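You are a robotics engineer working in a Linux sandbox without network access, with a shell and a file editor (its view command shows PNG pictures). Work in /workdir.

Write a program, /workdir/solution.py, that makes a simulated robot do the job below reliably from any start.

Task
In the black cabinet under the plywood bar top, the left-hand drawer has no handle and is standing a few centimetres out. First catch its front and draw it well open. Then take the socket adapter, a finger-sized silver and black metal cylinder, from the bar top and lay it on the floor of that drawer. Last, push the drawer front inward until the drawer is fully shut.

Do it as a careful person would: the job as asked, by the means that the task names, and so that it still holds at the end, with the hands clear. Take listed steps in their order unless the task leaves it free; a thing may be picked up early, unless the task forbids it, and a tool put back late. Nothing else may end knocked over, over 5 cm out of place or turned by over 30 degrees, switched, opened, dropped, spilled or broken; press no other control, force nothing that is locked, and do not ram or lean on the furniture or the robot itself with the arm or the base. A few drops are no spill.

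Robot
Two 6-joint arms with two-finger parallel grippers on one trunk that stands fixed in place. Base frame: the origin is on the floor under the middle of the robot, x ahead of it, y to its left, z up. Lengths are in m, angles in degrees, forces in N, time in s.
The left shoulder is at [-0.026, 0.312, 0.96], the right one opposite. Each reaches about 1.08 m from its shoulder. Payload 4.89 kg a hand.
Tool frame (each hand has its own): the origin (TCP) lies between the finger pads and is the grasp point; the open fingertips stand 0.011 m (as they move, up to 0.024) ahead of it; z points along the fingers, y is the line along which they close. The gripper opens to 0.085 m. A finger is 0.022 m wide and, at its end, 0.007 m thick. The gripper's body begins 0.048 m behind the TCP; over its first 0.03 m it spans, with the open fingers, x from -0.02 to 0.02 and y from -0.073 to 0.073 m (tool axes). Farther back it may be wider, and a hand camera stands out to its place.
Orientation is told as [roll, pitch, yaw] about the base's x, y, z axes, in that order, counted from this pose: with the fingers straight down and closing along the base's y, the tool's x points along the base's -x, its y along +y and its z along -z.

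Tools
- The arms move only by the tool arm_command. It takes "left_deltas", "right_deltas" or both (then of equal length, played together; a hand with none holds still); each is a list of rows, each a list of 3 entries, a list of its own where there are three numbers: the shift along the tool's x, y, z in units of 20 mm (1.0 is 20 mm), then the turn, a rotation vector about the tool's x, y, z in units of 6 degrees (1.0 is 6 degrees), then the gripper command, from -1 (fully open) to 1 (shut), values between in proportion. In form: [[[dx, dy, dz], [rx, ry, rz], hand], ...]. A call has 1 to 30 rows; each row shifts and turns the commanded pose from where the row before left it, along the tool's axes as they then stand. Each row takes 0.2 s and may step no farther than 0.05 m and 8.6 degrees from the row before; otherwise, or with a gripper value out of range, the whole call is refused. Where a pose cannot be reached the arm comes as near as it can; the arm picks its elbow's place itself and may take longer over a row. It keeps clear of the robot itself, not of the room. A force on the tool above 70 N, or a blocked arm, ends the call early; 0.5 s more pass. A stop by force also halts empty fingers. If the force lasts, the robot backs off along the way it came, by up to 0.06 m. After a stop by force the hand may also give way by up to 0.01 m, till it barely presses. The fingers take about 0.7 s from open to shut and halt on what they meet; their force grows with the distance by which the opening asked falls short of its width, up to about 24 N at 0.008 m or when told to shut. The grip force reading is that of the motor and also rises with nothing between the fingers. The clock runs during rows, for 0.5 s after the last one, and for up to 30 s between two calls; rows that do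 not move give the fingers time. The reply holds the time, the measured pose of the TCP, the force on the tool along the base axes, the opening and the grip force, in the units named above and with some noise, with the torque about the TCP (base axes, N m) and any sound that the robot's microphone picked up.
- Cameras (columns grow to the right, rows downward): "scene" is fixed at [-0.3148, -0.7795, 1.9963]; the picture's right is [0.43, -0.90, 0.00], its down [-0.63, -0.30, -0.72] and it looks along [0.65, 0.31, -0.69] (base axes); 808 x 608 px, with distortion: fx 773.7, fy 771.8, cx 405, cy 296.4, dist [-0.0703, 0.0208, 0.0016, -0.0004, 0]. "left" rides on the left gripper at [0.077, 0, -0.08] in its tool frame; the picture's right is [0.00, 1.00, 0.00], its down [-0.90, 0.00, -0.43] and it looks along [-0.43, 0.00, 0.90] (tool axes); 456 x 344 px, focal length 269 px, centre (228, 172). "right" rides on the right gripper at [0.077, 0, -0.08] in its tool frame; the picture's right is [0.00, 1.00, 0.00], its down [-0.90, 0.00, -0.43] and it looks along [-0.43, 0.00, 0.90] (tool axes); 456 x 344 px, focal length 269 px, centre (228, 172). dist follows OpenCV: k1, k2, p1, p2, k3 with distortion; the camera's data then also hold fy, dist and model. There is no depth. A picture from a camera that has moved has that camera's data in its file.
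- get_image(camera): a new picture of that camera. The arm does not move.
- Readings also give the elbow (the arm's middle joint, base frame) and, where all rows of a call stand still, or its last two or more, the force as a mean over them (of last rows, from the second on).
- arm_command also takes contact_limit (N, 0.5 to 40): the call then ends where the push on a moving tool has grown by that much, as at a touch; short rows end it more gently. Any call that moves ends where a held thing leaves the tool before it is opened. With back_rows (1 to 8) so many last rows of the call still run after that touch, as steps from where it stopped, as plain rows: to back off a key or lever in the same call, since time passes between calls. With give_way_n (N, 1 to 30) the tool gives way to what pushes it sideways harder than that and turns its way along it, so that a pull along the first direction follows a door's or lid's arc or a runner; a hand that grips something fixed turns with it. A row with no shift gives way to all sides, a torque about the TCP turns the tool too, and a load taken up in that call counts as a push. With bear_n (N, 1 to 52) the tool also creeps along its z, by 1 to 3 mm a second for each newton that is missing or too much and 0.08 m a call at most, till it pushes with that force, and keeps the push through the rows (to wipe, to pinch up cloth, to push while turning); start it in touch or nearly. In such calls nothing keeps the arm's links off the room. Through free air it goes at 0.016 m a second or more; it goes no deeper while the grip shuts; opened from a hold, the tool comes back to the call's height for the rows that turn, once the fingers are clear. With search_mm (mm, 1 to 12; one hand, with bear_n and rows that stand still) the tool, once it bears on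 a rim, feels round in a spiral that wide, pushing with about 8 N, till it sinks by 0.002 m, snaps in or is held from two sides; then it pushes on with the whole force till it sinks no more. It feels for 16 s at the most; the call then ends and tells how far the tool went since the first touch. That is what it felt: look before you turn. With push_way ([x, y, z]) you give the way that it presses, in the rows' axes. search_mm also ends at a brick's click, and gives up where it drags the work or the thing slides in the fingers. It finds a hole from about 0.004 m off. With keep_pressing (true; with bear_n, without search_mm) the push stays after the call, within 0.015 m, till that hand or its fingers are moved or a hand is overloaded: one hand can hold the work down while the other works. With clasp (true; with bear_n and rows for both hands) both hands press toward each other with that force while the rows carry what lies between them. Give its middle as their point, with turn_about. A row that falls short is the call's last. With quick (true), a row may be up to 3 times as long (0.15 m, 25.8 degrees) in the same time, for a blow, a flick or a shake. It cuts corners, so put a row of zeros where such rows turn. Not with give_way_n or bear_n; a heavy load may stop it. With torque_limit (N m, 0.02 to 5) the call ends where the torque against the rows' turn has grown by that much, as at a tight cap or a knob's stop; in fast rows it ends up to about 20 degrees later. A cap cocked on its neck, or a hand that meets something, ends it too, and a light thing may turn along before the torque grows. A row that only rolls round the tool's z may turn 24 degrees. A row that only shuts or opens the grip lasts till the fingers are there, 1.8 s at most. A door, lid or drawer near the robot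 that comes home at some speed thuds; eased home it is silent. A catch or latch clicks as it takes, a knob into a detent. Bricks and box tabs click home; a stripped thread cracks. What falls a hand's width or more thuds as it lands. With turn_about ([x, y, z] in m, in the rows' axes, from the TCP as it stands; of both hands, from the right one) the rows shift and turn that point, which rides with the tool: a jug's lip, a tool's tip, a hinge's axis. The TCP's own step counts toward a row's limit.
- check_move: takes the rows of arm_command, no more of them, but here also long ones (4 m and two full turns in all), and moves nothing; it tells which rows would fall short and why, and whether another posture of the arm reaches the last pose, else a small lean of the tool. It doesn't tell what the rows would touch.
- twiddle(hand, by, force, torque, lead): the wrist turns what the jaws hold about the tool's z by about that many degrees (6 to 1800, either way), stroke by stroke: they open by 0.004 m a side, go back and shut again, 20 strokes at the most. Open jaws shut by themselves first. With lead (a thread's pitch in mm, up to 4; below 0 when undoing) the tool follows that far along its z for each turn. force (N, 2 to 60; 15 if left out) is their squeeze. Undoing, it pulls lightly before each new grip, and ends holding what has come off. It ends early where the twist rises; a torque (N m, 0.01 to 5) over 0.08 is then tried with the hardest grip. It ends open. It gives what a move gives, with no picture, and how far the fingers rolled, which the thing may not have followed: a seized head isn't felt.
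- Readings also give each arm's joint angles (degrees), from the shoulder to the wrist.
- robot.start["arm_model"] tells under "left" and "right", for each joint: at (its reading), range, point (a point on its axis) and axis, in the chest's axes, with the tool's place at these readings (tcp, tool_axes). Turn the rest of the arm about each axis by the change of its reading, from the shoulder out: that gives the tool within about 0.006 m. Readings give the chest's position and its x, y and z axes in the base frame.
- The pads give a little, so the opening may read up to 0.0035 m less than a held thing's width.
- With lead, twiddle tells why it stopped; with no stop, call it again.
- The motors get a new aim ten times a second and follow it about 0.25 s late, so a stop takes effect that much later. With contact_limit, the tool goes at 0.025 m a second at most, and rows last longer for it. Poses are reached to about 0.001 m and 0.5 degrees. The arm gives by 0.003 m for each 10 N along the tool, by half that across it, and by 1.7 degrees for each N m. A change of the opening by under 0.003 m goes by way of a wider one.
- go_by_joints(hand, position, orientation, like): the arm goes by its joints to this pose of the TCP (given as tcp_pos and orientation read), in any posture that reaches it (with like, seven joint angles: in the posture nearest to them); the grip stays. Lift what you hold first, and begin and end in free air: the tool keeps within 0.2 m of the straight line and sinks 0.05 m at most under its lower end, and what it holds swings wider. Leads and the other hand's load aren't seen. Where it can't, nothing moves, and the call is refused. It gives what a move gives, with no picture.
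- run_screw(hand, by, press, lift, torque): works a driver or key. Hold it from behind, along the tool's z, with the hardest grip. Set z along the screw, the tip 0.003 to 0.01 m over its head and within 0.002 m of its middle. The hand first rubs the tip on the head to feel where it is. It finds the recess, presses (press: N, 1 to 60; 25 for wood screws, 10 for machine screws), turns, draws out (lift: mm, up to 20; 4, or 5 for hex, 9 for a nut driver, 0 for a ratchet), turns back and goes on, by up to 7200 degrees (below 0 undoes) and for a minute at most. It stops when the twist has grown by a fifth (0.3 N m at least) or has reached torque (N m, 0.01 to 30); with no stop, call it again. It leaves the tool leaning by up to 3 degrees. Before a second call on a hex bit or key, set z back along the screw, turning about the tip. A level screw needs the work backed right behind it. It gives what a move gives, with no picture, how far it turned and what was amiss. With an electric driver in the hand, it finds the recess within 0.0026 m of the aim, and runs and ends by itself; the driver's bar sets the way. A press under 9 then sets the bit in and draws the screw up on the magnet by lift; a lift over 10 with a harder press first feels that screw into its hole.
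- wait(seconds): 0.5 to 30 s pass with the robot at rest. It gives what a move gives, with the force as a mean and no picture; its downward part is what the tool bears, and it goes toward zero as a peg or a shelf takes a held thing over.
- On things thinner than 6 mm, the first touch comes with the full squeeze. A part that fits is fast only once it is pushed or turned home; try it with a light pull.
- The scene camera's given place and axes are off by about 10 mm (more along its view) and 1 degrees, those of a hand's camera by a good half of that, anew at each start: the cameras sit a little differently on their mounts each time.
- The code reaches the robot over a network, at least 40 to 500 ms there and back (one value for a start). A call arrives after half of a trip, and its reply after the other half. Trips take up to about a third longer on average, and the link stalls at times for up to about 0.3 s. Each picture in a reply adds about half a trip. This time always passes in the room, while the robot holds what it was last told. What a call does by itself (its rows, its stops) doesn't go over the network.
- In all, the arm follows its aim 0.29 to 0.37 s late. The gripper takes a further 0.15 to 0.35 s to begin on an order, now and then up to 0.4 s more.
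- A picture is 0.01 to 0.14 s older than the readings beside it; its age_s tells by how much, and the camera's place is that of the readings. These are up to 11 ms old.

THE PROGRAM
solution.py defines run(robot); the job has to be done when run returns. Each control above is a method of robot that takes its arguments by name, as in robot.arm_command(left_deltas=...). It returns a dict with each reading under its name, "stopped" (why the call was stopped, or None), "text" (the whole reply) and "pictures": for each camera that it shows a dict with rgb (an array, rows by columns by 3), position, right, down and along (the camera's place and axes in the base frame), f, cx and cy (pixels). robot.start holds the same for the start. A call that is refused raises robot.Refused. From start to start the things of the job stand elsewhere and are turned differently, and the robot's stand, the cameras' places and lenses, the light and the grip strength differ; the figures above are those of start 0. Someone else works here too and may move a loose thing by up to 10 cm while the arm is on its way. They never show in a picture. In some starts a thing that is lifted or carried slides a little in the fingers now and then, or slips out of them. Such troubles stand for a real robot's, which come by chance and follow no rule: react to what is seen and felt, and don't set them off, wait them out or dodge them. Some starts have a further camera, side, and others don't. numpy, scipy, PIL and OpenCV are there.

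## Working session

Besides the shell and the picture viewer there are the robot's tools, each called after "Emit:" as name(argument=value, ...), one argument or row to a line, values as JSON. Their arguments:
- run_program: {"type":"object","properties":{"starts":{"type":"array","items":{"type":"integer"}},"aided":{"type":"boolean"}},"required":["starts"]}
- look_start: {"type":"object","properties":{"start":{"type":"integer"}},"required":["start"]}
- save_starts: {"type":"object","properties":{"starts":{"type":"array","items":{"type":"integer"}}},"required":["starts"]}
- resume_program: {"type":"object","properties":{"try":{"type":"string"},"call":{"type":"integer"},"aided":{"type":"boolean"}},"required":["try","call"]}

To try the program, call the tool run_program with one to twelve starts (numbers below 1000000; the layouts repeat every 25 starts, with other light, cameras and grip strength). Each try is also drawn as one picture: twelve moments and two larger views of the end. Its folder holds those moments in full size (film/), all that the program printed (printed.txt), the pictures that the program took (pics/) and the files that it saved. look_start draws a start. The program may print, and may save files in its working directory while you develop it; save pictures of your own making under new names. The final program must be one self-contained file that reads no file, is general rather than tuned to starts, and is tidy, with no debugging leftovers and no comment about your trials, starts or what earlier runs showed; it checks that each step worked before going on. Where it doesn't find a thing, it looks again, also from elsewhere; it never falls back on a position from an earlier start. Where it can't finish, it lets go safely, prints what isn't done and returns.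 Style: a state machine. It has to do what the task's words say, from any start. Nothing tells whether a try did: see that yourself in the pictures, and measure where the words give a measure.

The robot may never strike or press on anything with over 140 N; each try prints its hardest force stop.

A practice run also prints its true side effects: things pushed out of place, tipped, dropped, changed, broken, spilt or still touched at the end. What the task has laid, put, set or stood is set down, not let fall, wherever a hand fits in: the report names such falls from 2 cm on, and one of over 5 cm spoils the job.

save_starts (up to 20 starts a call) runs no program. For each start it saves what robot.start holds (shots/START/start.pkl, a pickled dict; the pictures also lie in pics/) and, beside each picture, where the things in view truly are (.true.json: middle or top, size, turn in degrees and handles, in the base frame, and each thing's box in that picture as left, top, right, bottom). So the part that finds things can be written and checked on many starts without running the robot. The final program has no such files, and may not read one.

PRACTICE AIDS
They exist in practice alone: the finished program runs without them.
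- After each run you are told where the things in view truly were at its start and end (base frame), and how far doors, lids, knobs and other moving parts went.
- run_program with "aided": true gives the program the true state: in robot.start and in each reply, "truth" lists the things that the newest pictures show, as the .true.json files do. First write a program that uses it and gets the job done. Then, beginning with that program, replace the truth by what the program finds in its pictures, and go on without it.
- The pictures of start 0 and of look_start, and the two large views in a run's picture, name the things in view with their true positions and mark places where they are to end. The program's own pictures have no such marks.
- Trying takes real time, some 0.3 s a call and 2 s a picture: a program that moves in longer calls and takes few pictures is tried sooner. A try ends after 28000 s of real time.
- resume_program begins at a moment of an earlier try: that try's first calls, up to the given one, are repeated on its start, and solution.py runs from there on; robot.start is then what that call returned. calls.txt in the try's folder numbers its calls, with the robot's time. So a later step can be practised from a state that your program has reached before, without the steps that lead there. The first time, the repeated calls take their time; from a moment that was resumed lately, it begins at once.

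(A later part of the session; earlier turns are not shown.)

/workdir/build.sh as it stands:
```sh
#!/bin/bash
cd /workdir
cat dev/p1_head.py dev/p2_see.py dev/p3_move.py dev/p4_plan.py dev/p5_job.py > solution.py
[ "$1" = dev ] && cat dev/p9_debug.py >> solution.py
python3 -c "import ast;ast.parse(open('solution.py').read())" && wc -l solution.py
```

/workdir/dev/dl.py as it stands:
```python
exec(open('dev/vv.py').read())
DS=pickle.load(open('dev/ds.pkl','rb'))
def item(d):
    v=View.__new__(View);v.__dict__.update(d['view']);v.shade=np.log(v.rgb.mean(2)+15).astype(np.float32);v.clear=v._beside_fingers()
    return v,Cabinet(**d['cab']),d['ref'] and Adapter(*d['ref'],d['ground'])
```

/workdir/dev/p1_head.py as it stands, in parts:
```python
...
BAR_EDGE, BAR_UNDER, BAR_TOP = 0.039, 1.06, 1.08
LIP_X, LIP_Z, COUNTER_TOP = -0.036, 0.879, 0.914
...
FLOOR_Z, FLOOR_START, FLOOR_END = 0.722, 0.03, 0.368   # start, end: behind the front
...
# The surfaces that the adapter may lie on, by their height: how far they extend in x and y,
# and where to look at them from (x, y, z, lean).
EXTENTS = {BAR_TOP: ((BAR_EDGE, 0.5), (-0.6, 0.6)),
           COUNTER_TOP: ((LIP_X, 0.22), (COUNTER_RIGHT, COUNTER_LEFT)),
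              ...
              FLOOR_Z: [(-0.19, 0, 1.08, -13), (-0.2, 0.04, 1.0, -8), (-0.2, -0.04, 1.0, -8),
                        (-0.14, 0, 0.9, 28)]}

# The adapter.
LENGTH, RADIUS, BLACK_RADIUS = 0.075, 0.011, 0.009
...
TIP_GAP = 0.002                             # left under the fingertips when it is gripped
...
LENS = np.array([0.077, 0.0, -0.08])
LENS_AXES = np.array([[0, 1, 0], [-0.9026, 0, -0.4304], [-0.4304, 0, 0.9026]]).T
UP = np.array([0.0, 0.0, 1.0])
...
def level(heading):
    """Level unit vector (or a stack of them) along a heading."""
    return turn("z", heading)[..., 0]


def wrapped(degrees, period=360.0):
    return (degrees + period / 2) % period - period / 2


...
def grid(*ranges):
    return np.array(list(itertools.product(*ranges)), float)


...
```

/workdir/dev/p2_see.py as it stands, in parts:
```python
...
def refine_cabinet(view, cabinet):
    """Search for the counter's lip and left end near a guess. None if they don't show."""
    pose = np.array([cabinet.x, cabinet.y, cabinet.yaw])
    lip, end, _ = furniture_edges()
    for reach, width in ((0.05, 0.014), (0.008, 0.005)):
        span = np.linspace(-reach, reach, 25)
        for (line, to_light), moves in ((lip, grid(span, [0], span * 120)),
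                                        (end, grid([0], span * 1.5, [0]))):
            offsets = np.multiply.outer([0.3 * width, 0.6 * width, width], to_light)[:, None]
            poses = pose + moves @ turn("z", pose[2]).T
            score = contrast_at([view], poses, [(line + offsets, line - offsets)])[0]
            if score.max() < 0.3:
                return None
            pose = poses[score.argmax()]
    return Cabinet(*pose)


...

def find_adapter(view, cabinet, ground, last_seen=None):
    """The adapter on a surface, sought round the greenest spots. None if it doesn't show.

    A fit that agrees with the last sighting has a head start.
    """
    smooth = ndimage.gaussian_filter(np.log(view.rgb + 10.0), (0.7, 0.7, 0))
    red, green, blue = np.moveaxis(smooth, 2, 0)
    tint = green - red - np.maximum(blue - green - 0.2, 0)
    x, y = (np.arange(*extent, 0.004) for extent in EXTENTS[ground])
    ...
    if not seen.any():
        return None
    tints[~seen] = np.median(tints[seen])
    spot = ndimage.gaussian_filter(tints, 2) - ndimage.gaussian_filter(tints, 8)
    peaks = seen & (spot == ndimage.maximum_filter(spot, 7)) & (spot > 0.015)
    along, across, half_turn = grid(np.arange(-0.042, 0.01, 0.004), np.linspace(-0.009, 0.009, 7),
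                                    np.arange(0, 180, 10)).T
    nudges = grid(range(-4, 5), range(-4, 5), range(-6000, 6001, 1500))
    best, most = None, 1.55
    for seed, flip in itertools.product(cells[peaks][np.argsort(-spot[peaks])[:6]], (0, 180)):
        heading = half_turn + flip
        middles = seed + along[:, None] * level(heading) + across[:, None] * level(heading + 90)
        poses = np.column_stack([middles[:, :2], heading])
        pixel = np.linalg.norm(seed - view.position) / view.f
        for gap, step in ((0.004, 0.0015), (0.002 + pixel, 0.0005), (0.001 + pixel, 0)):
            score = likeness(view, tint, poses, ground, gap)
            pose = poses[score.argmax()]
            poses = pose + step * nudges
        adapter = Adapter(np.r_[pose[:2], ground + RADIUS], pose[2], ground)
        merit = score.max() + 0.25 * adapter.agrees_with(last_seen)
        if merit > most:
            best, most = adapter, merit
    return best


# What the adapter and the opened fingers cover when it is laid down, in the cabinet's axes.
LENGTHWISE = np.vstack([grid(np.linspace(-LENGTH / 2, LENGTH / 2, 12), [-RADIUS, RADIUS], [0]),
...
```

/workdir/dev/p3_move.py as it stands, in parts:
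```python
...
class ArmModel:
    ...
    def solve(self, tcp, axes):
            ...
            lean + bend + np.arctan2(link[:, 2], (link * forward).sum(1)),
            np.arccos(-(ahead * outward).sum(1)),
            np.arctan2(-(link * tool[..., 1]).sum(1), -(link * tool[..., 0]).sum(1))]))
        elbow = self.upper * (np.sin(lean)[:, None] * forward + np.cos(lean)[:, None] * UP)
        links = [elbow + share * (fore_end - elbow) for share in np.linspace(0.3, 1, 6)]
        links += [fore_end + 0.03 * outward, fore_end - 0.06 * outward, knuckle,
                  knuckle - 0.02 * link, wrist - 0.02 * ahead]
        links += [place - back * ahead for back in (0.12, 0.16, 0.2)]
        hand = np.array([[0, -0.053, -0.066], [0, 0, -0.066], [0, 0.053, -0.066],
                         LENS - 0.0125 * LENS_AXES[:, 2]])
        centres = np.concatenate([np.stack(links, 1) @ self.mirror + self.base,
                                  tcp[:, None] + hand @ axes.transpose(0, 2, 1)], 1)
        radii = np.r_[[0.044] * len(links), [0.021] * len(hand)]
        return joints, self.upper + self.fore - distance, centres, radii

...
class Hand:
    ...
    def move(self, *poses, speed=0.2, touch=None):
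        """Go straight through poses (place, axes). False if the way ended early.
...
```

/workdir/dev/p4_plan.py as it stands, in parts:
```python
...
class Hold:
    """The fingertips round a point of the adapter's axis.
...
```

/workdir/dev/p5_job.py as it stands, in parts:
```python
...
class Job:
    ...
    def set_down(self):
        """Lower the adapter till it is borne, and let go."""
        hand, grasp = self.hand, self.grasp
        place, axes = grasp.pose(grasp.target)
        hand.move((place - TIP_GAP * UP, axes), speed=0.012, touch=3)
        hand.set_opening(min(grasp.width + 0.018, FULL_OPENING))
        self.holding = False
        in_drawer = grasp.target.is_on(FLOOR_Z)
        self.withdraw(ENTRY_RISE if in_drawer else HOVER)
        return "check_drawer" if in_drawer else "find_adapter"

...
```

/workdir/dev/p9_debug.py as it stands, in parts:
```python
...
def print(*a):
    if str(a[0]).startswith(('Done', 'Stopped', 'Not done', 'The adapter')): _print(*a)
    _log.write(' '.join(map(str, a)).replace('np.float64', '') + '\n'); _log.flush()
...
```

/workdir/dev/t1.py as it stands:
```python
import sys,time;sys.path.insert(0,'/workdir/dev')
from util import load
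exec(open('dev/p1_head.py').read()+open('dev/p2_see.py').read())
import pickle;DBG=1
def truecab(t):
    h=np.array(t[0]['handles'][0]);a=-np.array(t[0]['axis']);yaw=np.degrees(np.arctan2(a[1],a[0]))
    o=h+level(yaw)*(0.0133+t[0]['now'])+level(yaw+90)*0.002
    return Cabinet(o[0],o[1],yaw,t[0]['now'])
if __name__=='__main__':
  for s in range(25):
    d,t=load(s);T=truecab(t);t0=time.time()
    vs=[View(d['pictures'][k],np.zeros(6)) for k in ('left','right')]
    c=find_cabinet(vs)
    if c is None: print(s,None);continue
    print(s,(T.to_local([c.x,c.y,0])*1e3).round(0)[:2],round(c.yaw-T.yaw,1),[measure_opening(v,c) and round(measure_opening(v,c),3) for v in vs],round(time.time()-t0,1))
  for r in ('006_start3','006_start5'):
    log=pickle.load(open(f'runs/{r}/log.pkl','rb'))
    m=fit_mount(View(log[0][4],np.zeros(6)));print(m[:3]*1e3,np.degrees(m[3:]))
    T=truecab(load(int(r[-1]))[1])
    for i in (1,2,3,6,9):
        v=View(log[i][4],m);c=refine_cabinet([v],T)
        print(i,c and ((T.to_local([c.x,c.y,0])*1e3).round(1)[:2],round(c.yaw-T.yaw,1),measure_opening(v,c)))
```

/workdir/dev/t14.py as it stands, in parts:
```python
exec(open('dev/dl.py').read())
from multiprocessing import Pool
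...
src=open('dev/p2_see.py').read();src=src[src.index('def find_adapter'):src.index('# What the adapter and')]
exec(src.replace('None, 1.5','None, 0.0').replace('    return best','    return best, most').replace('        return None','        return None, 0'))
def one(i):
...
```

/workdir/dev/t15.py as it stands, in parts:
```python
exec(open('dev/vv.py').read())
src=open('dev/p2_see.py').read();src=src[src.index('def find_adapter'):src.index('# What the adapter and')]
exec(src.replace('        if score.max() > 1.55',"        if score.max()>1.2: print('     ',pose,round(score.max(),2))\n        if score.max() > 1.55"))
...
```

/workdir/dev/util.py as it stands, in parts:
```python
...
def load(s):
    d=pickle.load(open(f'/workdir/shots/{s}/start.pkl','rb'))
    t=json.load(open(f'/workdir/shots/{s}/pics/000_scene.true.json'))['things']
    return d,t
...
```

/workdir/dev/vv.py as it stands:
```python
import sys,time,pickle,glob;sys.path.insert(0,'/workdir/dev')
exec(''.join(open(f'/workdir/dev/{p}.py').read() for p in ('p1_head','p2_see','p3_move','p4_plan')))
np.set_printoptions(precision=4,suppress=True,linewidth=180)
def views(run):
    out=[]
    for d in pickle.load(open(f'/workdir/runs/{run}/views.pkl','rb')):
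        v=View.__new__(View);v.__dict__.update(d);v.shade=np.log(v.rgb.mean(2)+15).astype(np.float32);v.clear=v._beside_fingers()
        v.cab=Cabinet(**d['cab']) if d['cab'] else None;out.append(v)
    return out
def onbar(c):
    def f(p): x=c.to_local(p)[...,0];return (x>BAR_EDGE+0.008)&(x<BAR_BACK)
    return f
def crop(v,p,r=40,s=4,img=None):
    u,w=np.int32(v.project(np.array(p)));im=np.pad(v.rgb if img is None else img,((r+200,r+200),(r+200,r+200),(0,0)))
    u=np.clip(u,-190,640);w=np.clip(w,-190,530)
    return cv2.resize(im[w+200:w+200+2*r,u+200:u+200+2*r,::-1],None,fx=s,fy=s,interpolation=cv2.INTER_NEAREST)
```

```bash
cd /workdir && for s in 30; do echo "#### $s"; sed -n '/DROP/,/== push/p' runs/017_start$s/log.txt | cut -c1-190 | grep -vE '^   view' | awk '/== grip/{g=1} /== find_ad/{g=0} g||/^==|DROP|Adapter|Hold|stopped|heard/' ; done;  for s in 45 38 39; do echo "#### $s"; sed -n '/DROP/,/== push/p' runs/017_start$s/log.txt | cut -c1-190 | grep -E 'DROP|Hold|heard' ; done
```

```text
#### 30
   DROP at -0.07381445467304197 row 17
   r 22  at [-0.1857 -0.0663  1.1282] F [0.2, -0.8, -0.3] w 0.0853 t 78.2   ['heard: thud, thud, thud']
== find_adapter
    find_adapter Adapter(middle=array([ 0.3921, -0.2173,  0.733 ]), heading=(190.0), ground=0.722) 1.1s
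== map_floor
== hover
    right 90 Hold(point=array([ 0.3921, -0.2173,  0.733 ]), heading=(280.0), lean=-70) Hold(point=array([ 0.6235, -0.1367,  0.733 ]), heading=(-0.11583335920445388), lean=30) [-0.0426 -0.067
== find_adapter
    find_adapter Adapter(middle=array([ 0.3916, -0.2173,  0.733 ]), heading=(190.0), ground=0.722) 1.3s
== map_floor
== hover
    right 90 Hold(point=array([ 0.3916, -0.2173,  0.733 ]), heading=(280.0), lean=-54) Hold(point=array([ 0.6235, -0.1367,  0.733 ]), heading=(-0.11583335920445388), lean=30) [-0.0426 -0.067
== find_adapter
    find_adapter Adapter(middle=array([ 0.3921, -0.2173,  0.733 ]), heading=(190.0), ground=0.722) 1.3s
== map_floor
== hover
    right 90 Hold(point=array([ 0.3921, -0.2173,  0.733 ]), heading=(280.0), lean=-70) Hold(point=array([ 0.6235, -0.1367,  0.733 ]), heading=(-0.11583335920445388), lean=30) [-0.0426 -0.067
== find_adapter
    find_adapter Adapter(middle=array([ 0.3915, -0.2177,  0.733 ]), heading=(190.0), ground=0.722) 0.8s
== map_floor
== hover
    right 90 Hold(point=array([ 0.3915, -0.2177,  0.733 ]), heading=(280.0), lean=-54) Hold(point=array([ 0.6235, -0.1367,  0.733 ]), heading=(-0.11583335920445388), lean=30) [-0.0426 -0.067
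== find_adapter
    find_adapter Adapter(middle=array([ 0.3915, -0.2177,  0.733 ]), heading=(190.0), ground=0.722) 1.3s
== map_floor
== hover
== push_shut
#### 45
   DROP at -0.07462381791695567 row 11
   r 16  at [-0.1727 -0.0435  1.1242] F [-0.6, -0.4, 0.1] w 0.0854 t 83.7   ['heard: thud']
    right 90 Hold(point=array([0.6443, 0.1025, 0.733 ]), heading=(366.0), lean=2) Hold(point=array([0.7324, 0.081 , 0.733 ]), heading=(-0.01222568303254574), lean=30) [-0.0334 -0.055   0.733
#### 38
   DROP at 0.05304860834681701 row 5
    left 0 Hold(point=array([0.8421, 0.2252, 1.091 ]), heading=(-1.75), lean=34) Hold(point=array([0.7429, 0.1997, 0.733 ]), heading=(-0.008119656230184532), lean=np.int64(34)) [-0.0221  0.0
#### 39
   DROP at 0.035763805554740576 row 12
    right 90 Hold(point=array([ 0.9362, -0.1633,  1.091 ]), heading=(348.5), lean=26) Hold(point=array([ 0.6725, -0.0817,  0.733 ]), heading=(-0.1906108680257045), lean=30) [-0.0435 -0.061  
```

```bash
cd /workdir && python3 - <<'E'
p='dev/p3_move.py';s=open(p).read()
old=s[s.index("        hand = np.array([[0, -0.053"):s.index("        return joints, self.upper")]
new='''        body = np.vstack([grid([0], [-0.053, 0, 0.053], [-0.066]), LENS - 0.0125 * LENS_AXES[:, 2]])
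        fingers = grid([0], [-0.048, 0.048], [-0.035, -0.015])
        hand = tcp[:, None] + np.vstack([body, fingers]) @ axes.transpose(0, 2, 1)
        centres = np.concatenate([np.stack(links, 1) @ self.mirror + self.base, hand], 1)
        radii = np.repeat([0.044, 0.021, 0.003], [len(links), len(body), len(fingers)])
'''
s=s.replace(old,new);open(p,'w').write(s)
E
python3 dev/t13.py lf; ./build.sh dev
```

```text
0 lay r skew 0 lean 30>30 0.014 0.1
1 lay l skew 90 lean 34>30 0.014 0.3
2 lay r skew 0 lean 38>38 0.011 0.2
3 lay l skew 90 lean 26>30 0.013 0.3
4 fetch l skew -20 lean 54>54 0.018 2.4
5 lay r skew 0 lean 30>30 0.014 0.1
6 lay r skew 90 lean 34>30 0.014 0.3
7 lay l skew 0 lean 38>38 0.011 0.2
8 lay r skew 0 lean 38>38 0.011 0.2
9 lay l skew 90 lean 38>30 0.012 0.3
10 fetch l skew 0 lean 42>42 0.012 1.2
11 lay l skew 0 lean 30>30 0.016 0.1
12 lay l skew 90 lean 38>30 0.012 0.4
13 lay l skew 0 lean 38>38 0.011 0.2
14 lay r skew 90 lean 38>30 0.014 0.3
15 lay r skew 0 lean 34>34 0.014 0.2
16 lay l skew 0 lean 34>34 0.016 0.1
17 lay r skew 90 lean 42>30 0.005 0.4
18 fetch l skew 90 lean -48>-48 0.016 5.3
19 lay l skew 90 lean 42>30 0.005 0.4
20 lay r skew 90 lean 30>30 0.014 0.3
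21 lay l skew 90 lean 34>30 0.014 0.3
22 lay l skew 90 lean 26>30 0.013 0.3
23 fetch r skew 30 lean 42>42 0.008 4.8
24 lay r skew 90 lean 34>30 0.014 0.2
Counter({(0.722, 'lay'): 50, (0.914, 'lay'): 44, (0.914, 'none'): 11, (0.722, 'none'): 6, (0.914, 'tilt'): 5, (0.722, 'tilt'): 4}) 2.4
Counter({'34': 41, '30': 31, '26': 22, None: 17, '38': 9})
0.722 [-0.02, -0.11] -75 | 0.722 [-0.01, 0.11] -18 | 0.722 [0.01, -0.08] 65 | 0.722 [0.01, -0.06] 78 | 0.722 [0.03, -0.05] -76 | 0.722 [0.03, 0.05] 80 | 0.914 [0.09, -0.2] -62 | 0.914 [0.1, -0.16] 83 | 0.914 [0.1, -0.12] 16 | 0.914 [0.1, -0.05] -77 | 0.914 [0.1, 0.04] -61 | 0.914 [0.1, 0.07] -86 | 0.914 [0.11, -0.19] -18 | 0.914 [0.11, 0.05] 81 | 0.914 [0.11, 0.07] -75 | 0.914 [0.12, -0.21] 2 | 0.914 [0.12, -0.17] 2 | 1159 solution.py
```

Emit:
run_program(
  starts=[50,51,52,53,54,55,56,57,58,59,60,61],
)

```text
start 50: the program ran to its end; ended at 130 s after 49 calls; force stops 0; side effects: none; picture: runs/018_start50/film.png
truly, at the start (base frame, m): far black cabinet left drawer middle [0.75, -0.561, 0.749], slid to 0.06 (shut 0.0, open 0.36); socket adapter middle [0.709, -0.698, 1.091], turned -30.0 degrees; far black cabinet left drawer floor top [0.77, -0.583, 0.722], turned -135.0 degrees
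truly, at the end (base frame, m): far black cabinet left drawer middle [0.792, -0.603, 0.749], slid to 0.0 (shut 0.0, open 0.36)
truly, parts that move: far black cabinet left drawer slides from 0 (shut) to 360 (open) mm: 60 at the start, -0 to 352.1 on the way, 0 at the end; bar clamp jaw slides from -80 (shut) to 100 (open) mm: 0 at the start, 0 to 0 on the way, 0 at the end; bar clamp trigger slides from 0 (shut) to 10 (open) mm: -0 at the start, -0 to -0 on the way, -0 at the end; bar clamp release button slides from 0 (shut) to 4 (open) mm: -0 at the start, -0 to -0 on the way, -0 at the end; far black cabinet left door turns from 0 (shut) to 105 (open) degrees: 0 at the start, 0 to 0 on the way, 0 at the end
Done: the adapter lies in the drawer, and the drawer is shut.

start 51: the program ran to its end; ended at 134 s after 48 calls; force stops 0; side effects: none; picture: runs/018_start51/film.png
truly, at the start (base frame, m): far black cabinet left drawer middle [0.877, 0.084, 0.749], slid to 0.06 (shut 0.0, open 0.36); socket adapter middle [0.965, 0.087, 1.091], turned 85.0 degrees
truly, at the end (base frame, m): far black cabinet left drawer middle [0.937, 0.084, 0.749], slid to -0.0 (shut 0.0, open 0.36); socket adapter middle [1.081, 0.151, 0.732], turned 90.0 degrees
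truly, parts that move: far black cabinet left drawer slides from 0 (shut) to 360 (open) mm: 60 at the start, -0 to 346.8 on the way, -0 at the end; bar clamp jaw slides from -80 (shut) to 100 (open) mm: 0 at the start, 0 to 0 on the way, 0 at the end; far black cabinet left door turns from 0 (shut) to 105 (open) degrees: 0 at the start, 0 to 0 on the way, 0 at the end
Done: the adapter lies in the drawer, and the drawer is shut.

start 52: the program ran to its end; ended at 162 s after 55 calls; force stops 0; side effects: none; picture: runs/018_start52/film.png
truly, at the start (base frame, m): far black cabinet left drawer middle [0.827, 0.134, 0.749], slid to 0.06 (shut 0.0, open 0.36); socket adapter middle [0.881, 0.021, 1.091], turned 75.0 degrees
truly, at the end (base frame, m): far black cabinet left drawer middle [0.887, 0.134, 0.749], slid to -0.0 (shut 0.0, open 0.36); socket adapter middle [1.033, 0.071, 0.732], turned 0.0 degrees
truly, parts that move: far black cabinet left drawer slides from 0 (shut) to 360 (open) mm: 60 at the start, -0 to 349.9 on the way, -0 at the end; bar clamp jaw slides from -80 (shut) to 100 (open) mm: 0 at the start, 0 to 0 on the way, 0 at the end; bar clamp trigger slides from 0 (shut) to 10 (open) mm: -0 at the start, -0 to -0 on the way, -0 at the end; bar clamp release button slides from 0 (shut) to 4 (open) mm: -0 at the start, -0 to -0 on the way, -0 at the end; far black cabinet left door turns from 0 (shut) to 105 (open) degrees: 0 at the start, 0 to 0 on the way, 0 at the end
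Done: the adapter lies in the drawer, and the drawer is shut.

start 53: the program ran to its end; ended at 133 s after 49 calls; force stops 0; side effects: none; picture: runs/018_start53/film.png
truly, at the start (base frame, m): far black cabinet left drawer middle [0.877, 0.134, 0.749], slid to 0.06 (shut 0.0, open 0.36); socket adapter middle [0.941, 0.237, 1.091], turned -132.0 degrees
truly, at the end (base frame, m): far black cabinet left drawer middle [0.937, 0.134, 0.749], slid to -0.0 (shut 0.0, open 0.36); socket adapter middle [1.088, 0.195, 0.732], turned -180.0 degrees
truly, parts that move: far black cabinet left drawer slides from 0 (shut) to 360 (open) mm: 60 at the start, -0 to 348.6 on the way, -0 at the end; bar clamp release button slides from 0 (shut) to 4 (open) mm: -0 at the start, -0 to -0 on the way, -0 at the end; bar clamp jaw slides from -80 (shut) to 100 (open) mm: 0 at the start, 0 to 0 on the way, 0 at the end; bar clamp trigger slides from 0 (shut) to 10 (open) mm: -0 at the start, -0 to -0 on the way, -0 at the end; far black cabinet left door turns from 0 (shut) to 105 (open) degrees: 0 at the start, 0 to 0 on the way, 0 at the end
Done: the adapter lies in the drawer, and the drawer is shut.

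start 54: the program ran to its end; ended at 200 s after 74 calls; force stops 0; side effects: none; picture: runs/018_start54/film.png
truly, at the start (base frame, m): far black cabinet left drawer middle [0.977, 0.134, 0.749], slid to 0.06 (shut 0.0, open 0.36); socket adapter middle [0.99, 0.035, 1.091], turned 33.0 degrees
truly, at the end (base frame, m): far black cabinet left drawer middle [1.037, 0.134, 0.749], slid to -0.0 (shut 0.0, open 0.36); socket adapter middle [1.184, 0.2, 0.732], turned 0.0 degrees
truly, parts that move: far black cabinet left drawer slides from 0 (shut) to 360 (open) mm: 60 at the start, -0 to 351.1 on the way, -0 at the end; bar clamp release button slides from 0 (shut) to 4 (open) mm: -0 at the start, -0 to -0 on the way, -0 at the end; bar clamp jaw slides from -80 (shut) to 100 (open) mm: 0 at the start, 0 to 0 on the way, 0 at the end; bar clamp trigger slides from 0 (shut) to 10 (open) mm: -0 at the start, -0 to -0 on the way, -0 at the end; far black cabinet left door turns from 0 (shut) to 105 (open) degrees: 0 at the start, 0 to 0 on the way, 0 at the end; far black cabinet right drawer slides from 0 (shut) to 360 (open) mm: 0 at the start, 0 to 0 on the way, 0 at the end
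Done: the adapter lies in the drawer, and the drawer is shut.

start 55: the program ran to its end; ended at 204 s after 92 calls; force stops 0; side effects: none; picture: runs/018_start55/film.png
truly, at the start (base frame, m): far black cabinet left drawer middle [0.777, -0.066, 0.749], slid to 0.06 (shut 0.0, open 0.36); socket adapter middle [0.951, -0.343, 1.091], turned -27.0 degrees; far black cabinet left drawer floor top [0.807, -0.067, 0.722], turned -90.0 degrees
truly, at the end (base frame, m): far black cabinet left drawer middle [0.837, -0.066, 0.749], slid to -0.0 (shut 0.0, open 0.36); socket adapter middle [0.98, -0.138, 0.732], turned 0.0 degrees
truly, parts that move: far black cabinet left drawer slides from 0 (shut) to 360 (open) mm: 60 at the start, -0 to 349.9 on the way, -0 at the end; bar clamp jaw slides from -80 (shut) to 100 (open) mm: 0 at the start, 0 to 0 on the way, 0 at the end; bar clamp trigger slides from 0 (shut) to 10 (open) mm: -0 at the start, -0 to -0 on the way, -0 at the end; bar clamp release button slides from 0 (shut) to 4 (open) mm: -0 at the start, -0 to -0 on the way, -0 at the end; far black cabinet right drawer slides from 0 (shut) to 360 (open) mm: 0 at the start, 0 to 0 on the way, 0 at the end
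Done: the adapter lies in the drawer, and the drawer is shut.

start 56: the program ran to its end; ended at 140 s after 50 calls; force stops 0; side effects: none; picture: runs/018_start56/film.png
truly, at the start (base frame, m): far black cabinet left drawer middle [0.827, -0.116, 0.749], slid to 0.06 (shut 0.0, open 0.36); socket adapter middle [1.028, -0.297, 1.091], turned -80.0 degrees; far black cabinet left drawer floor top [0.857, -0.117, 0.722], turned -90.0 degrees
truly, at the end (base frame, m): far black cabinet left drawer middle [0.887, -0.116, 0.749], slid to -0.0 (shut 0.0, open 0.36); socket adapter middle [1.03, -0.181, 0.732], turned -90.0 degrees
truly, parts that move: far black cabinet left drawer slides from 0 (shut) to 360 (open) mm: 60 at the start, -0 to 350.3 on the way, -0 at the end; bar clamp jaw slides from -80 (shut) to 100 (open) mm: 0 at the start, 0 to 0 on the way, 0 at the end; bar clamp trigger slides from 0 (shut) to 10 (open) mm: -0 at the start, -0 to -0 on the way, -0 at the end; bar clamp release button slides from 0 (shut) to 4 (open) mm: -0 at the start, -0 to -0 on the way, -0 at the end; far black cabinet left door turns from 0 (shut) to 105 (open) degrees: 0 at the start, 0 to 0 on the way, 0 at the end
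Done: the adapter lies in the drawer, and the drawer is shut.

start 57: the program ran to its end; ended at 135 s after 49 calls; force stops 0; side effects: none; picture: runs/018_start57/film.png
truly, at the start (base frame, m): far black cabinet left drawer middle [0.827, 0.084, 0.749], slid to 0.06 (shut 0.0, open 0.36); socket adapter middle [1.003, 0.164, 1.091], turned -179.0 degrees; far black cabinet left drawer floor top [0.857, 0.082, 0.722], turned -90.0 degrees
truly, at the end (base frame, m): far black cabinet left drawer middle [0.887, 0.084, 0.749], slid to -0.0 (shut 0.0, open 0.36); socket adapter middle [1.036, 0.145, 0.732], turned 180.0 degrees
truly, parts that move: far black cabinet left drawer slides from 0 (shut) to 360 (open) mm: 60 at the start, -0 to 352.1 on the way, -0 at the end; bar clamp release button slides from 0 (shut) to 4 (open) mm: -0 at the start, -0 to -0 on the way, -0 at the end; bar clamp jaw slides from -80 (shut) to 100 (open) mm: 0 at the start, 0 to 0 on the way, 0 at the end; bar clamp trigger slides from 0 (shut) to 10 (open) mm: -0 at the start, -0 to -0 on the way, -0 at the end; far black cabinet left door turns from 0 (shut) to 105 (open) degrees: 0 at the start, 0 to 0 on the way, 0 at the end
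Done: the adapter lies in the drawer, and the drawer is shut.

start 58: the program ran to its end; ended at 147 s after 52 calls; force stops 0; side effects: none; picture: runs/018_start58/film.png
truly, at the start (base frame, m): far black cabinet left drawer middle [0.877, 0.034, 0.749], slid to 0.06 (shut 0.0, open 0.36); socket adapter middle [1.008, -0.107, 1.091], turned 33.0 degrees; far black cabinet left drawer floor top [0.907, 0.033, 0.722], turned -90.0 degrees
truly, at the end (base frame, m): far black cabinet left drawer middle [0.937, 0.034, 0.749], slid to -0.0 (shut 0.0, open 0.36); socket adapter middle [1.082, -0.035, 0.732], turned 0.0 degrees
truly, parts that move: far black cabinet left drawer slides from 0 (shut) to 360 (open) mm: 60 at the start, -0 to 347.9 on the way, -0 at the end; bar clamp jaw slides from -80 (shut) to 100 (open) mm: 0 at the start, 0 to 0 on the way, 0 at the end; bar clamp trigger slides from 0 (shut) to 10 (open) mm: -0 at the start, -0 to -0 on the way, -0 at the end; bar clamp release button slides from 0 (shut) to 4 (open) mm: -0 at the start, -0 to -0 on the way, -0 at the end; far black cabinet left door turns from 0 (shut) to 105 (open) degrees: 0 at the start, 0 to 0 on the way, 0 at the end; far black cabinet right drawer slides from 0 (shut) to 360 (open) mm: 0 at the start, 0 to 0 on the way, 0 at the end
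Done: the adapter lies in the drawer, and the drawer is shut.

start 59: the program ran to its end; ended at 137 s after 48 calls; force stops 0; side effects: none; picture: runs/018_start59/film.png
truly, at the start (base frame, m): far black cabinet left drawer middle [0.827, 0.084, 0.749], slid to 0.06 (shut 0.0, open 0.36); socket adapter middle [1.035, 0.255, 1.091], turned 66.0 degrees; far black cabinet left drawer floor top [0.857, 0.082, 0.722], turned -90.0 degrees
truly, at the end (base frame, m): far black cabinet left drawer middle [0.887, 0.084, 0.749], slid to -0.0 (shut 0.0, open 0.36); socket adapter middle [1.029, 0.144, 0.732], turned 88.0 degrees
truly, parts that move: far black cabinet left drawer slides from 0 (shut) to 360 (open) mm: 60 at the start, -0 to 350.8 on the way, -0 at the end; bar clamp release button slides from 0 (shut) to 4 (open) mm: -0 at the start, -0 to -0 on the way, -0 at the end; bar clamp jaw slides from -80 (shut) to 100 (open) mm: 0 at the start, 0 to 0 on the way, 0 at the end; bar clamp trigger slides from 0 (shut) to 10 (open) mm: -0 at the start, -0 to -0 on the way, -0 at the end; far black cabinet left door turns from 0 (shut) to 105 (open) degrees: 0 at the start, 0 to 0 on the way, 0 at the end
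Done: the adapter lies in the drawer, and the drawer is shut.

start 60: the program ran to its end; ended at 186 s after 72 calls; force stops 0; side effects: none; picture: runs/018_start60/film.png
truly, at the start (base frame, m): far black cabinet left drawer middle [0.877, 0.184, 0.749], slid to 0.06 (shut 0.0, open 0.36); socket adapter middle [1.031, 0.176, 1.091], turned 173.0 degrees; far black cabinet left drawer floor top [0.907, 0.182, 0.722], turned -90.0 degrees
truly, at the end (base frame, m): far black cabinet left drawer middle [0.937, 0.184, 0.749], slid to -0.0 (shut 0.0, open 0.36); socket adapter middle [1.086, 0.249, 0.732], turned -180.0 degrees
truly, parts that move: far black cabinet left drawer slides from 0 (shut) to 360 (open) mm: 60 at the start, -0 to 351 on the way, -0 at the end; bar clamp jaw slides from -80 (shut) to 100 (open) mm: 0 at the start, 0 to 0 on the way, 0 at the end; bar clamp trigger slides from 0 (shut) to 10 (open) mm: -0 at the start, -0 to -0 on the way, -0 at the end; bar clamp release button slides from 0 (shut) to 4 (open) mm: -0 at the start, -0 to -0 on the way, -0 at the end; far black cabinet left door turns from 0 (shut) to 105 (open) degrees: 0 at the start, 0 to 0 on the way, 0 at the end
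Done: the adapter lies in the drawer, and the drawer is shut.

start 61: the program ran to its end; ended at 133 s after 49 calls; force stops 0; side effects: none; picture: runs/018_start61/film.png
truly, at the start (base frame, m): far black cabinet left drawer middle [0.827, 0.184, 0.749], slid to 0.06 (shut 0.0, open 0.36); socket adapter middle [0.812, 0.073, 1.091], turned -58.0 degrees; far black cabinet left drawer floor top [0.857, 0.182, 0.722], turned -90.0 degrees
truly, at the end (base frame, m): far black cabinet left drawer middle [0.887, 0.184, 0.749], slid to -0.0 (shut 0.0, open 0.36); socket adapter middle [1.039, 0.248, 0.732], turned 0.0 degrees
truly, parts that move: far black cabinet left drawer slides from 0 (shut) to 360 (open) mm: 60 at the start, -0 to 352.8 on the way, -0 at the end; bar clamp jaw slides from -80 (shut) to 100 (open) mm: 0 at the start, 0 to 0 on the way, 0 at the end; bar clamp trigger slides from 0 (shut) to 10 (open) mm: -0 at the start, -0 to -0 on the way, -0 at the end; far black cabinet left door turns from 0 (shut) to 105 (open) degrees: 0 at the start, 0 to 0 on the way, 0 at the end
Done: the adapter lies in the drawer, and the drawer is shut.
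```

```bash
cd /workdir && cat > dev/sm.py <<'E'
import sys,glob,re
AB=dict(find_cabinet='F',measure_cabinet='M',draw_open='D',check_open='c',map_floor='m',find_adapter='a',hover='h',grip='g',carry='C',put_back='B',set_down='s',check_drawer='k',push_shut='P',clear_away='.')
for d in sorted(glob.glob(f'/workdir/runs/{sys.argv[1]}*')):
    L=open(d+'/log.txt').read().split('\n');seq='';notes=[];st=None;land=False
    for l in L:
        if l.startswith('== '): st=l[3:];seq+=AB[st]
        m=re.search(r'at \[(.*?)\] F \[(.*?)\] w (\S+)',l)
        if m:
            p=[round(float(x),3) for x in m.group(1).split()];F=max(abs(float(x)) for x in m.group(2).split(','))
            if 'left the tool' in l: notes.append(f'SLIP{p}');land=True
            elif 'stopped' in l and st not in ('set_down','push_shut'): notes.append(f'stop:{st}{p}')
            if 'heard' in l: notes.append(st+':'+l[l.index('heard')+7:-2])
            if F>8: notes.append(f'F{F}:{st}')
            if st=='set_down' and ' 3 at' in l[5:]: notes.append('z%.3f w%s%s'%(p[2],m.group(3),'' if 'stopped' in l else ' NOTOUCH'))
            if st=='push_shut' and ' 10 at' in l[5:]: notes.append('x%.4f'%p[0])
        if 'None' in l: notes.append('None:'+l.split()[0][:12])
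        if 'Hold(' in l: notes.append(' '.join(l.split()[:2])[0]+l.split()[1]+'/'+re.findall(r'lean=(?:np.int64\()?(-?\d+)',l)[0])
    print(d.split('/')[-1][4:],seq,' '.join(notes),'' if L[-2].startswith('Done') else L[-2])
E
python3 dev/sm.py 018
```

```text
start50 FMDcmahgCskP. r0/30 z0.749 w0.0221 x-0.0400 
start51 FMDcmahgCskP. l90/34 z0.746 w0.0747 x-0.0420 
start52 FMMDcmahgCskP. r0/38 z0.749 w0.022 x-0.0410 
start53 FMDcmahgCskP. l0/38 z0.748 w0.0217 x-0.0410 
start54 FMDcmahgahgCsahgCskP. l-20/54 None:find_adapter l-20/60 z1.104 w0.0205 l0/30 z0.750 w0.0204 x-0.0400 
start55 FMDcmahgCahgCahgCahgCskP. r0/30 SLIP[0.076, -0.111, 1.13] r0/30 SLIP[0.131, -0.185, 1.133] r0/30 SLIP[0.033, -0.09, 1.13] r0/30 z0.750 w0.0203 x-0.0420 
start56 FMDcmahgCskP. None:find_adapter r90/34 z0.742 w0.0749 NOTOUCH x-0.0400 
start57 FMDcmahgCskP. l0/38 z0.748 w0.0219 NOTOUCH x-0.0400 
start58 FMDcmahgCskP. r0/38 z0.750 w0.0222 x-0.0420 
start59 FMDcmahgCskP. l90/38 z0.742 w0.0759 x-0.0410 
start60 FMMDcmahgCsahgCskP. l0/42 z1.107 w0.0217 l0/34 z0.749 w0.0202 NOTOUCH push_shut:thud x-0.0400 
start61 FMDcmahgCskP. l0/30 z0.749 w0.0218 x-0.0400 
```

View /workdir/runs/018_start50/film.png

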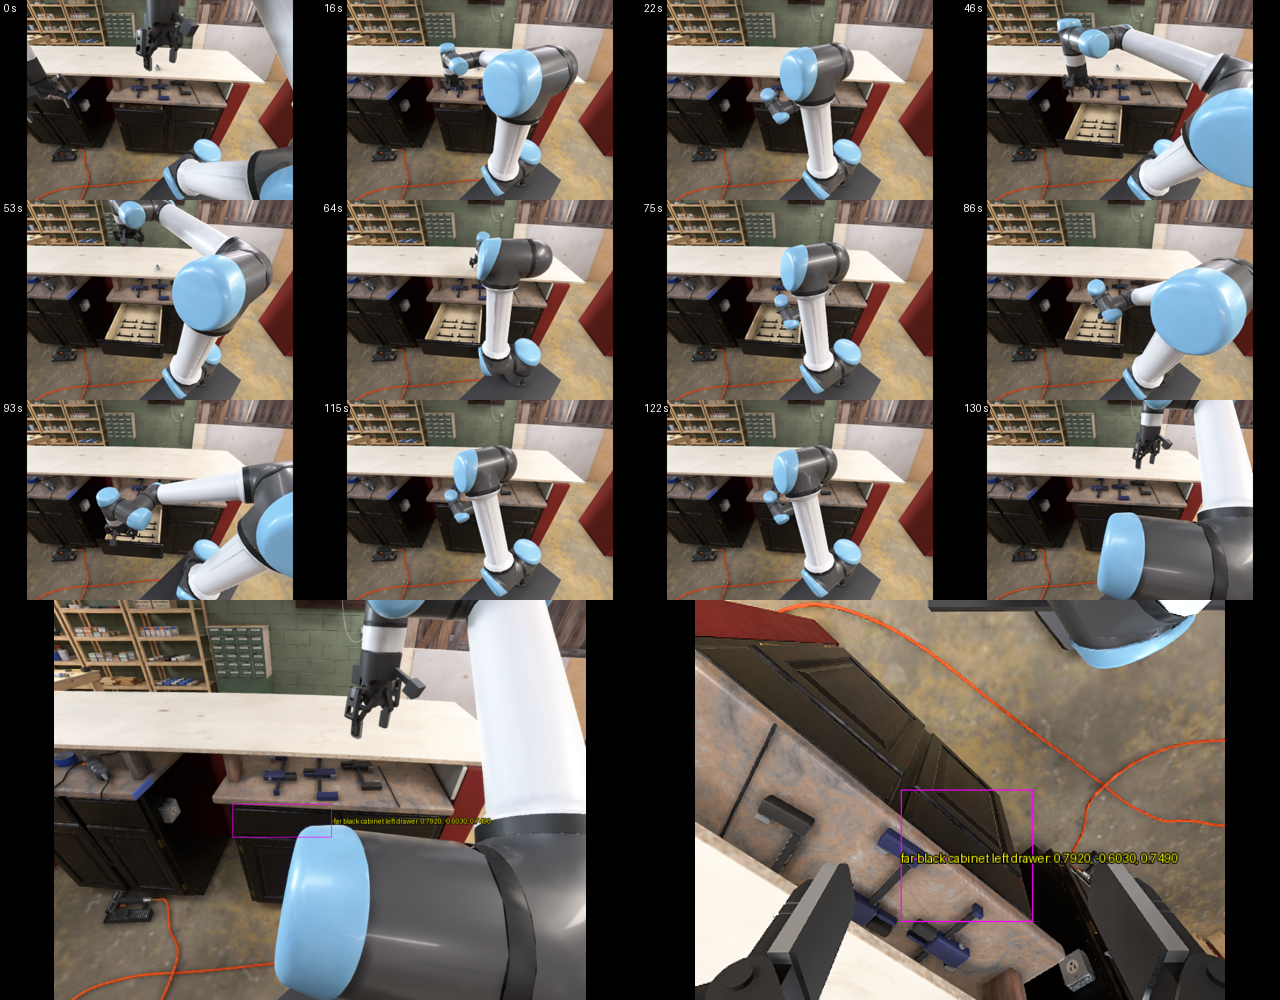

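```bash
cd /workdir && sed -n '/== push_shut/,$p' runs/018_start60/log.txt | cut -c1-250; grep -B3 -A1 'None' runs/018_start54/log.txt runs/018_start56/log.txt | cut -c1-200; python3 - <<'E'
exec(open('dev/vv.py').read())
import re
T=[]
for run in ('018_start54','018_start56'):
    L=open(f'runs/{run}/log.txt').read().split('\n');V=views(run)
    for i,l in enumerate(L):
        if 'find_adapter None' in l:
            k=int(L[i-1].split()[1]);T+=[V[k-1] if '54' in run else V[k+1],V[k]]
T=[cv2.resize(v.rgb[:,:,::-1],None,fx=1.4,fy=1.4,interpolation=cv2.INTER_CUBIC) for v in T]
cv2.imwrite('pics/m.png',np.vstack([np.hstack(T[:2]),np.hstack(T[2:])]))
E
```

```text
== push_shut
   l 9  at [-0.4054  0.0012  0.9711] F [0.3, 0.7, 0.8] w 0.0852 t 147.5   
   l 3  at [-0.4053  0.0012  0.9711] F [0.5, 0.4, 0.0] w 0.0002 t 149.9   
   l 7  at [-0.4053  0.0004  0.8901] F [0.2, 0.8, 0.0] w 0.0002 t 152.1   
   l 4 5 at [-0.4048 -0.0006  0.839 ] F [0.1, 0.0, -0.5] w 0.0002 t 155.3   
   l 12 15 at [-0.0576 -0.0014  0.8403] F [-3.4, 1.8, 0.8] w 0.0002 t 170.5   
   l 29 10 at [-0.0403  0.0006  0.8402] F [-0.9, -0.2, -0.6] w 0.0002 t 175.1 stopped in row 20 (left hand): the force on the tool changed by as much as was asked; the commanded pose now l  ['heard: thud']
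   l 5  at [-0.0697  0.0006  0.8404] F [0.4, -0.3, 0.2] w 0.0002 t 176.9   
   l 10  at [-0.1527  0.0015  0.9713] F [-0.7, 0.0, -0.2] w 0.0002 t 179.7   
   l 3  at [-0.1526  0.0015  0.9712] F [-0.9, -0.4, -0.8] w 0.0848 t 182.1   
    Cabinet(x=(0.7664706240909354), y=(0.18412184907752022), yaw=(-0.04144450465424305), opening=0.0)
== clear_away
   l 16  at [-0.4663  0.3153  1.3002] F [0.2, 0.4, -0.5] w 0.0848 t 186.1   
Done: the adapter lies in the drawer, and the drawer is shut.
runs/018_start54/log.txt-== grip
runs/018_start54/log.txt-   l 6  at [ 0.0733 -0.1129  1.1446] F [-0.3, -0.3, 0.6] w 0.0852 t 64.4   
runs/018_start54/log.txt-   view 7
runs/018_start54/log.txt:    find_adapter None 0.9s
runs/018_start54/log.txt-   l 7  at [ 0.0059 -0.1265  1.1945] F [0.2, 1.0, 0.7] w 0.0852 t 68.1   
--
runs/018_start56/log.txt-   r 5  at [-0.1908  0.0013  1.1612] F [-0.5, -0.2, -0.2] w 0.085 t 52.5   
runs/018_start56/log.txt-   r 8  at [-0.0795  0.0004  1.3305] F [-0.2, -0.2, 0.3] w 0.085 t 54.9   
runs/018_start56/log.txt-   view 5
runs/018_start56/log.txt:    find_adapter None 0.2s
runs/018_start56/log.txt-   r 6  at [-0.0824 -0.15    1.3295] F [0.2, -0.1, -0.3] w 0.085 t 57.5   
```

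View /workdir/pics/m.png

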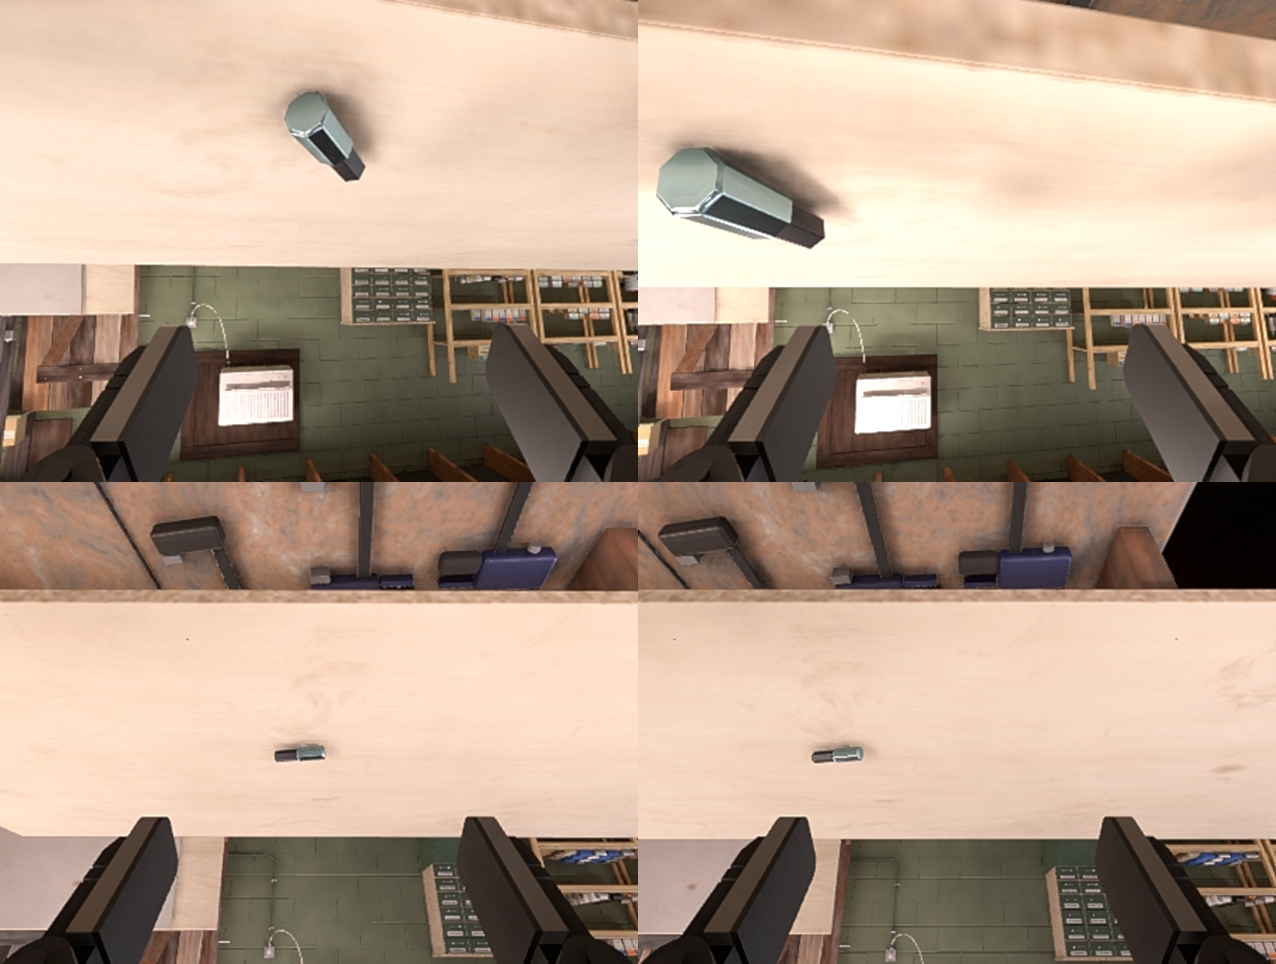

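```bash
cd /workdir && cat > dev/t16.py <<'E'
# scores and errors of all sightings in given runs
exec(open('dev/vv.py').read())
import re
from util import load
from multiprocessing import Pool
src=open('dev/p2_see.py').read();src=src[src.index('def find_adapter'):src.index('# What the adapter and')]
exec(re.sub(r'best, most = None, .*','best, most = None, 0',src).replace('    return best','    return best, most').replace('        return None','        return None, 0'))
def one(run):
    s=int(run.split('start')[1]);V=views(run);L=open(f'runs/{run}/log.txt').read().split('\n');st=None;out=[];carried=False
    a=[x for x in load(s%25)[1] if 'adapter' in x['name']][0];P=np.array(a['centre'])
    for i,l in enumerate(L):
        if l.startswith('== '): st=l[3:];carried|=st=='carry'
        if l.startswith('    find_adapter'):
            k=int(L[i-1].split()[1]);g=FLOOR_Z if st=='check_drawer' else BAR_TOP
            r,sc=find_adapter(V[k],V[k].cab,g);e=''
            if r and not carried and np.linalg.norm(r.middle-P)<0.02:
                h=a['yaw']+180;e='(%.0f,%.0f,%.0f)'%(1e3*(r.middle-P)@level(h),1e3*(r.middle-P)@level(h+90),wrapped(r.heading-h))
            out.append(f'{st[0]}{k}:{sc:.2f}{e}')
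    return run[4:]+' '+' '.join(out)
with Pool(2) as P: print('\n'.join(P.map(one,sorted(x.split('/')[1] for a in sys.argv[1:] for x in glob.glob(f'runs/{a}*')))))
E
python3 dev/t16.py 018
```

```text
start50 f5:1.72(-1,1,-2) h6:1.79(-1,1,-1) g7:1.81(-2,1,-1) c11:1.88
start51 f5:2.32(-2,3,-1) h6:2.29(-2,2,-1) g7:2.20(-1,3,0) c11:2.36
start52 f7:2.38(0,1,-1) h8:2.03(-2,0,-0) g9:1.91(-3,-0,-0) c13:2.22
start53 f5:2.11(-0,2,-1) h6:1.91(2,0,0) g7:1.79(4,-0,0) c11:2.09
start54 f5:1.92(0,-3,-1) h6:1.81(-2,-1,-1) g7:1.44 f8:1.83 h9:1.54 g10:1.67 f14:1.93 h15:1.81 g16:1.71 c20:1.98
start55 f5:1.93(-4,5,-2) h6:1.87(-1,1,-1) g7:2.00(-2,1,-1) f10:2.15 h11:2.03 g12:1.91 f14:2.19 h15:2.04 g16:1.92 f19:2.16 h20:2.00 g21:1.88 c25:2.29
start56 f5:1.39(-5,0,2) f6:1.89(-3,2,3) h7:2.15(-1,1,0) g8:2.16(-0,-0,-0) c12:2.14
start57 f5:1.83(-0,-1,-0) h6:1.96(-0,-1,0) g7:1.85(0,-1,-0) c11:2.09
start58 f5:2.13(-2,-1,-2) h7:1.95(-2,-0,-1) g8:1.99(-2,-0,-1) c12:2.07
start59 f5:1.71(-1,2,-0) h6:2.27(-1,1,0) g7:2.29(-1,2,3) c11:2.33
start60 f7:1.79(2,-1,-1) h8:1.90(2,1,-1) g9:1.73(2,2,-1) f13:2.03 h14:1.96 g15:1.95 c19:1.86
start61 f5:2.28(0,-1,0) h6:2.03(-1,1,-0) g7:2.00(-1,1,-0) c11:2.32
```

```bash
cd /workdir && python3 - <<'E'
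p='dev/p1_head.py';s=open(p).read()
s=s.replace('''# and where to look at them from (x, y, z, lean).
''','''# where to look at them from (x, y, z, lean), and the likeness that tells it from their clutter.
''')
s=s.replace('''                        (-0.14, 0, 0.9, 28)]}
''','''                        (-0.14, 0, 0.9, 28)]}
LEAST_LIKENESS = {BAR_TOP: 1.15, COUNTER_TOP: 1.55, FLOOR_Z: 1.3}
''')
open(p,'w').write(s)
p='dev/p2_see.py';s=open(p).read()
s=s.replace("best, most = None, 1.55","best, most = None, LEAST_LIKENESS[ground]")
open(p,'w').write(s)
p='dev/p5_job.py';s=open(p).read()
s=s.replace("hand.move((place - TIP_GAP * UP, axes), speed=0.012, touch=3)","hand.move((place - 0.005 * UP, axes), speed=0.012, touch=3)")
open(p,'w').write(s)
E
cat > dev/t17.py <<'E'
# detector under altered exposure, cast, blur and grain
exec(open('dev/dl.py').read())
from multiprocessing import Pool
import re
src=open('dev/p2_see.py').read();src=src[src.index('def find_adapter'):src.index('# What the adapter and')]
exec(re.sub(r'best, most = None, .*','best, most = None, 0',src).replace('    return best','    return best, most').replace('        return None','        return None, 0'))
I=[i for i,d in enumerate(DS) if d['kind'] in ('find_adapter*','hover*','grip*','check_drawer')]
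def one(i):
    g=np.random.default_rng(i);d=DS[i];v,c,ref=item(d)
    gain=np.exp(g.uniform(-0.7,0.3));cast=np.exp(g.normal(0,0.06,3));bl=g.uniform(0,1.2);no=g.uniform(0,6)
    im=ndimage.gaussian_filter(v.rgb.astype(float),(bl,bl,0))*gain*cast+g.normal(0,no,v.rgb.shape)
    v.rgb=np.clip(im,0,255).astype(np.uint8);v.shade=np.log(v.rgb.mean(2)+15).astype(np.float32)
    a,s=find_adapter(v,c,d['ground']);e=np.full(3,99.)
    if a: e=np.r_[1e3*(a.middle-ref.middle)@level(ref.heading),1e3*(a.middle-ref.middle)@level(ref.heading+90),wrapped(a.heading-ref.heading)]
    return i,d['kind'],s,e,gain,bl,no,cast
with Pool(2) as P: R=P.map(one,I)
print(len(R),np.percentile([r[2] for r in R],[0,2,10,50]))
for r in R:
    if r[2]<1.45 or np.hypot(*r[3][:2])>7 or abs(r[3][2])>6: print(r[0],r[1],round(r[2],2),r[3].round(),'gain %.2f blur %.1f noise %.1f'%r[4:7],r[7].round(2))
E
time python3 dev/t17.py
```

```text
138 [0.4776 1.1797 1.6222 1.9254]
21 find_adapter* 1.32 [-4.  0.  2.] gain 1.08 blur 0.8 noise 5.9 [1.09 0.9  1.11]
46 find_adapter* 0.53 [-20. -33. -82.] gain 1.23 blur 1.1 noise 0.5 [1.08 0.98 1.04]
57 find_adapter* 2.07 [-5. 10.  1.] gain 0.98 blur 0.5 noise 0.9 [1.03 1.1  1.08]
114 find_adapter* 1.31 [-5.  2. -4.] gain 1.03 blur 0.7 noise 3.9 [1.01 0.95 1.05]
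117 check_drawer 0.97 [115. -73. -37.] gain 1.19 blur 0.6 noise 1.8 [1.06 0.92 1.1 ]
133 find_adapter* 1.25 [-1.  2.  1.] gain 1.32 blur 0.7 noise 1.4 [1.01 0.94 0.93]
249 hover* 0.48 [ 6. 20. 32.] gain 1.28 blur 1.0 noise 5.5 [1.15 0.97 0.98]
428 hover* 1.44 [0. 0. 0.] gain 0.94 blur 0.9 noise 3.4 [0.96 0.87 1.03]
real	0m28.088s
user	0m51.307s
sys	0m1.751s
```

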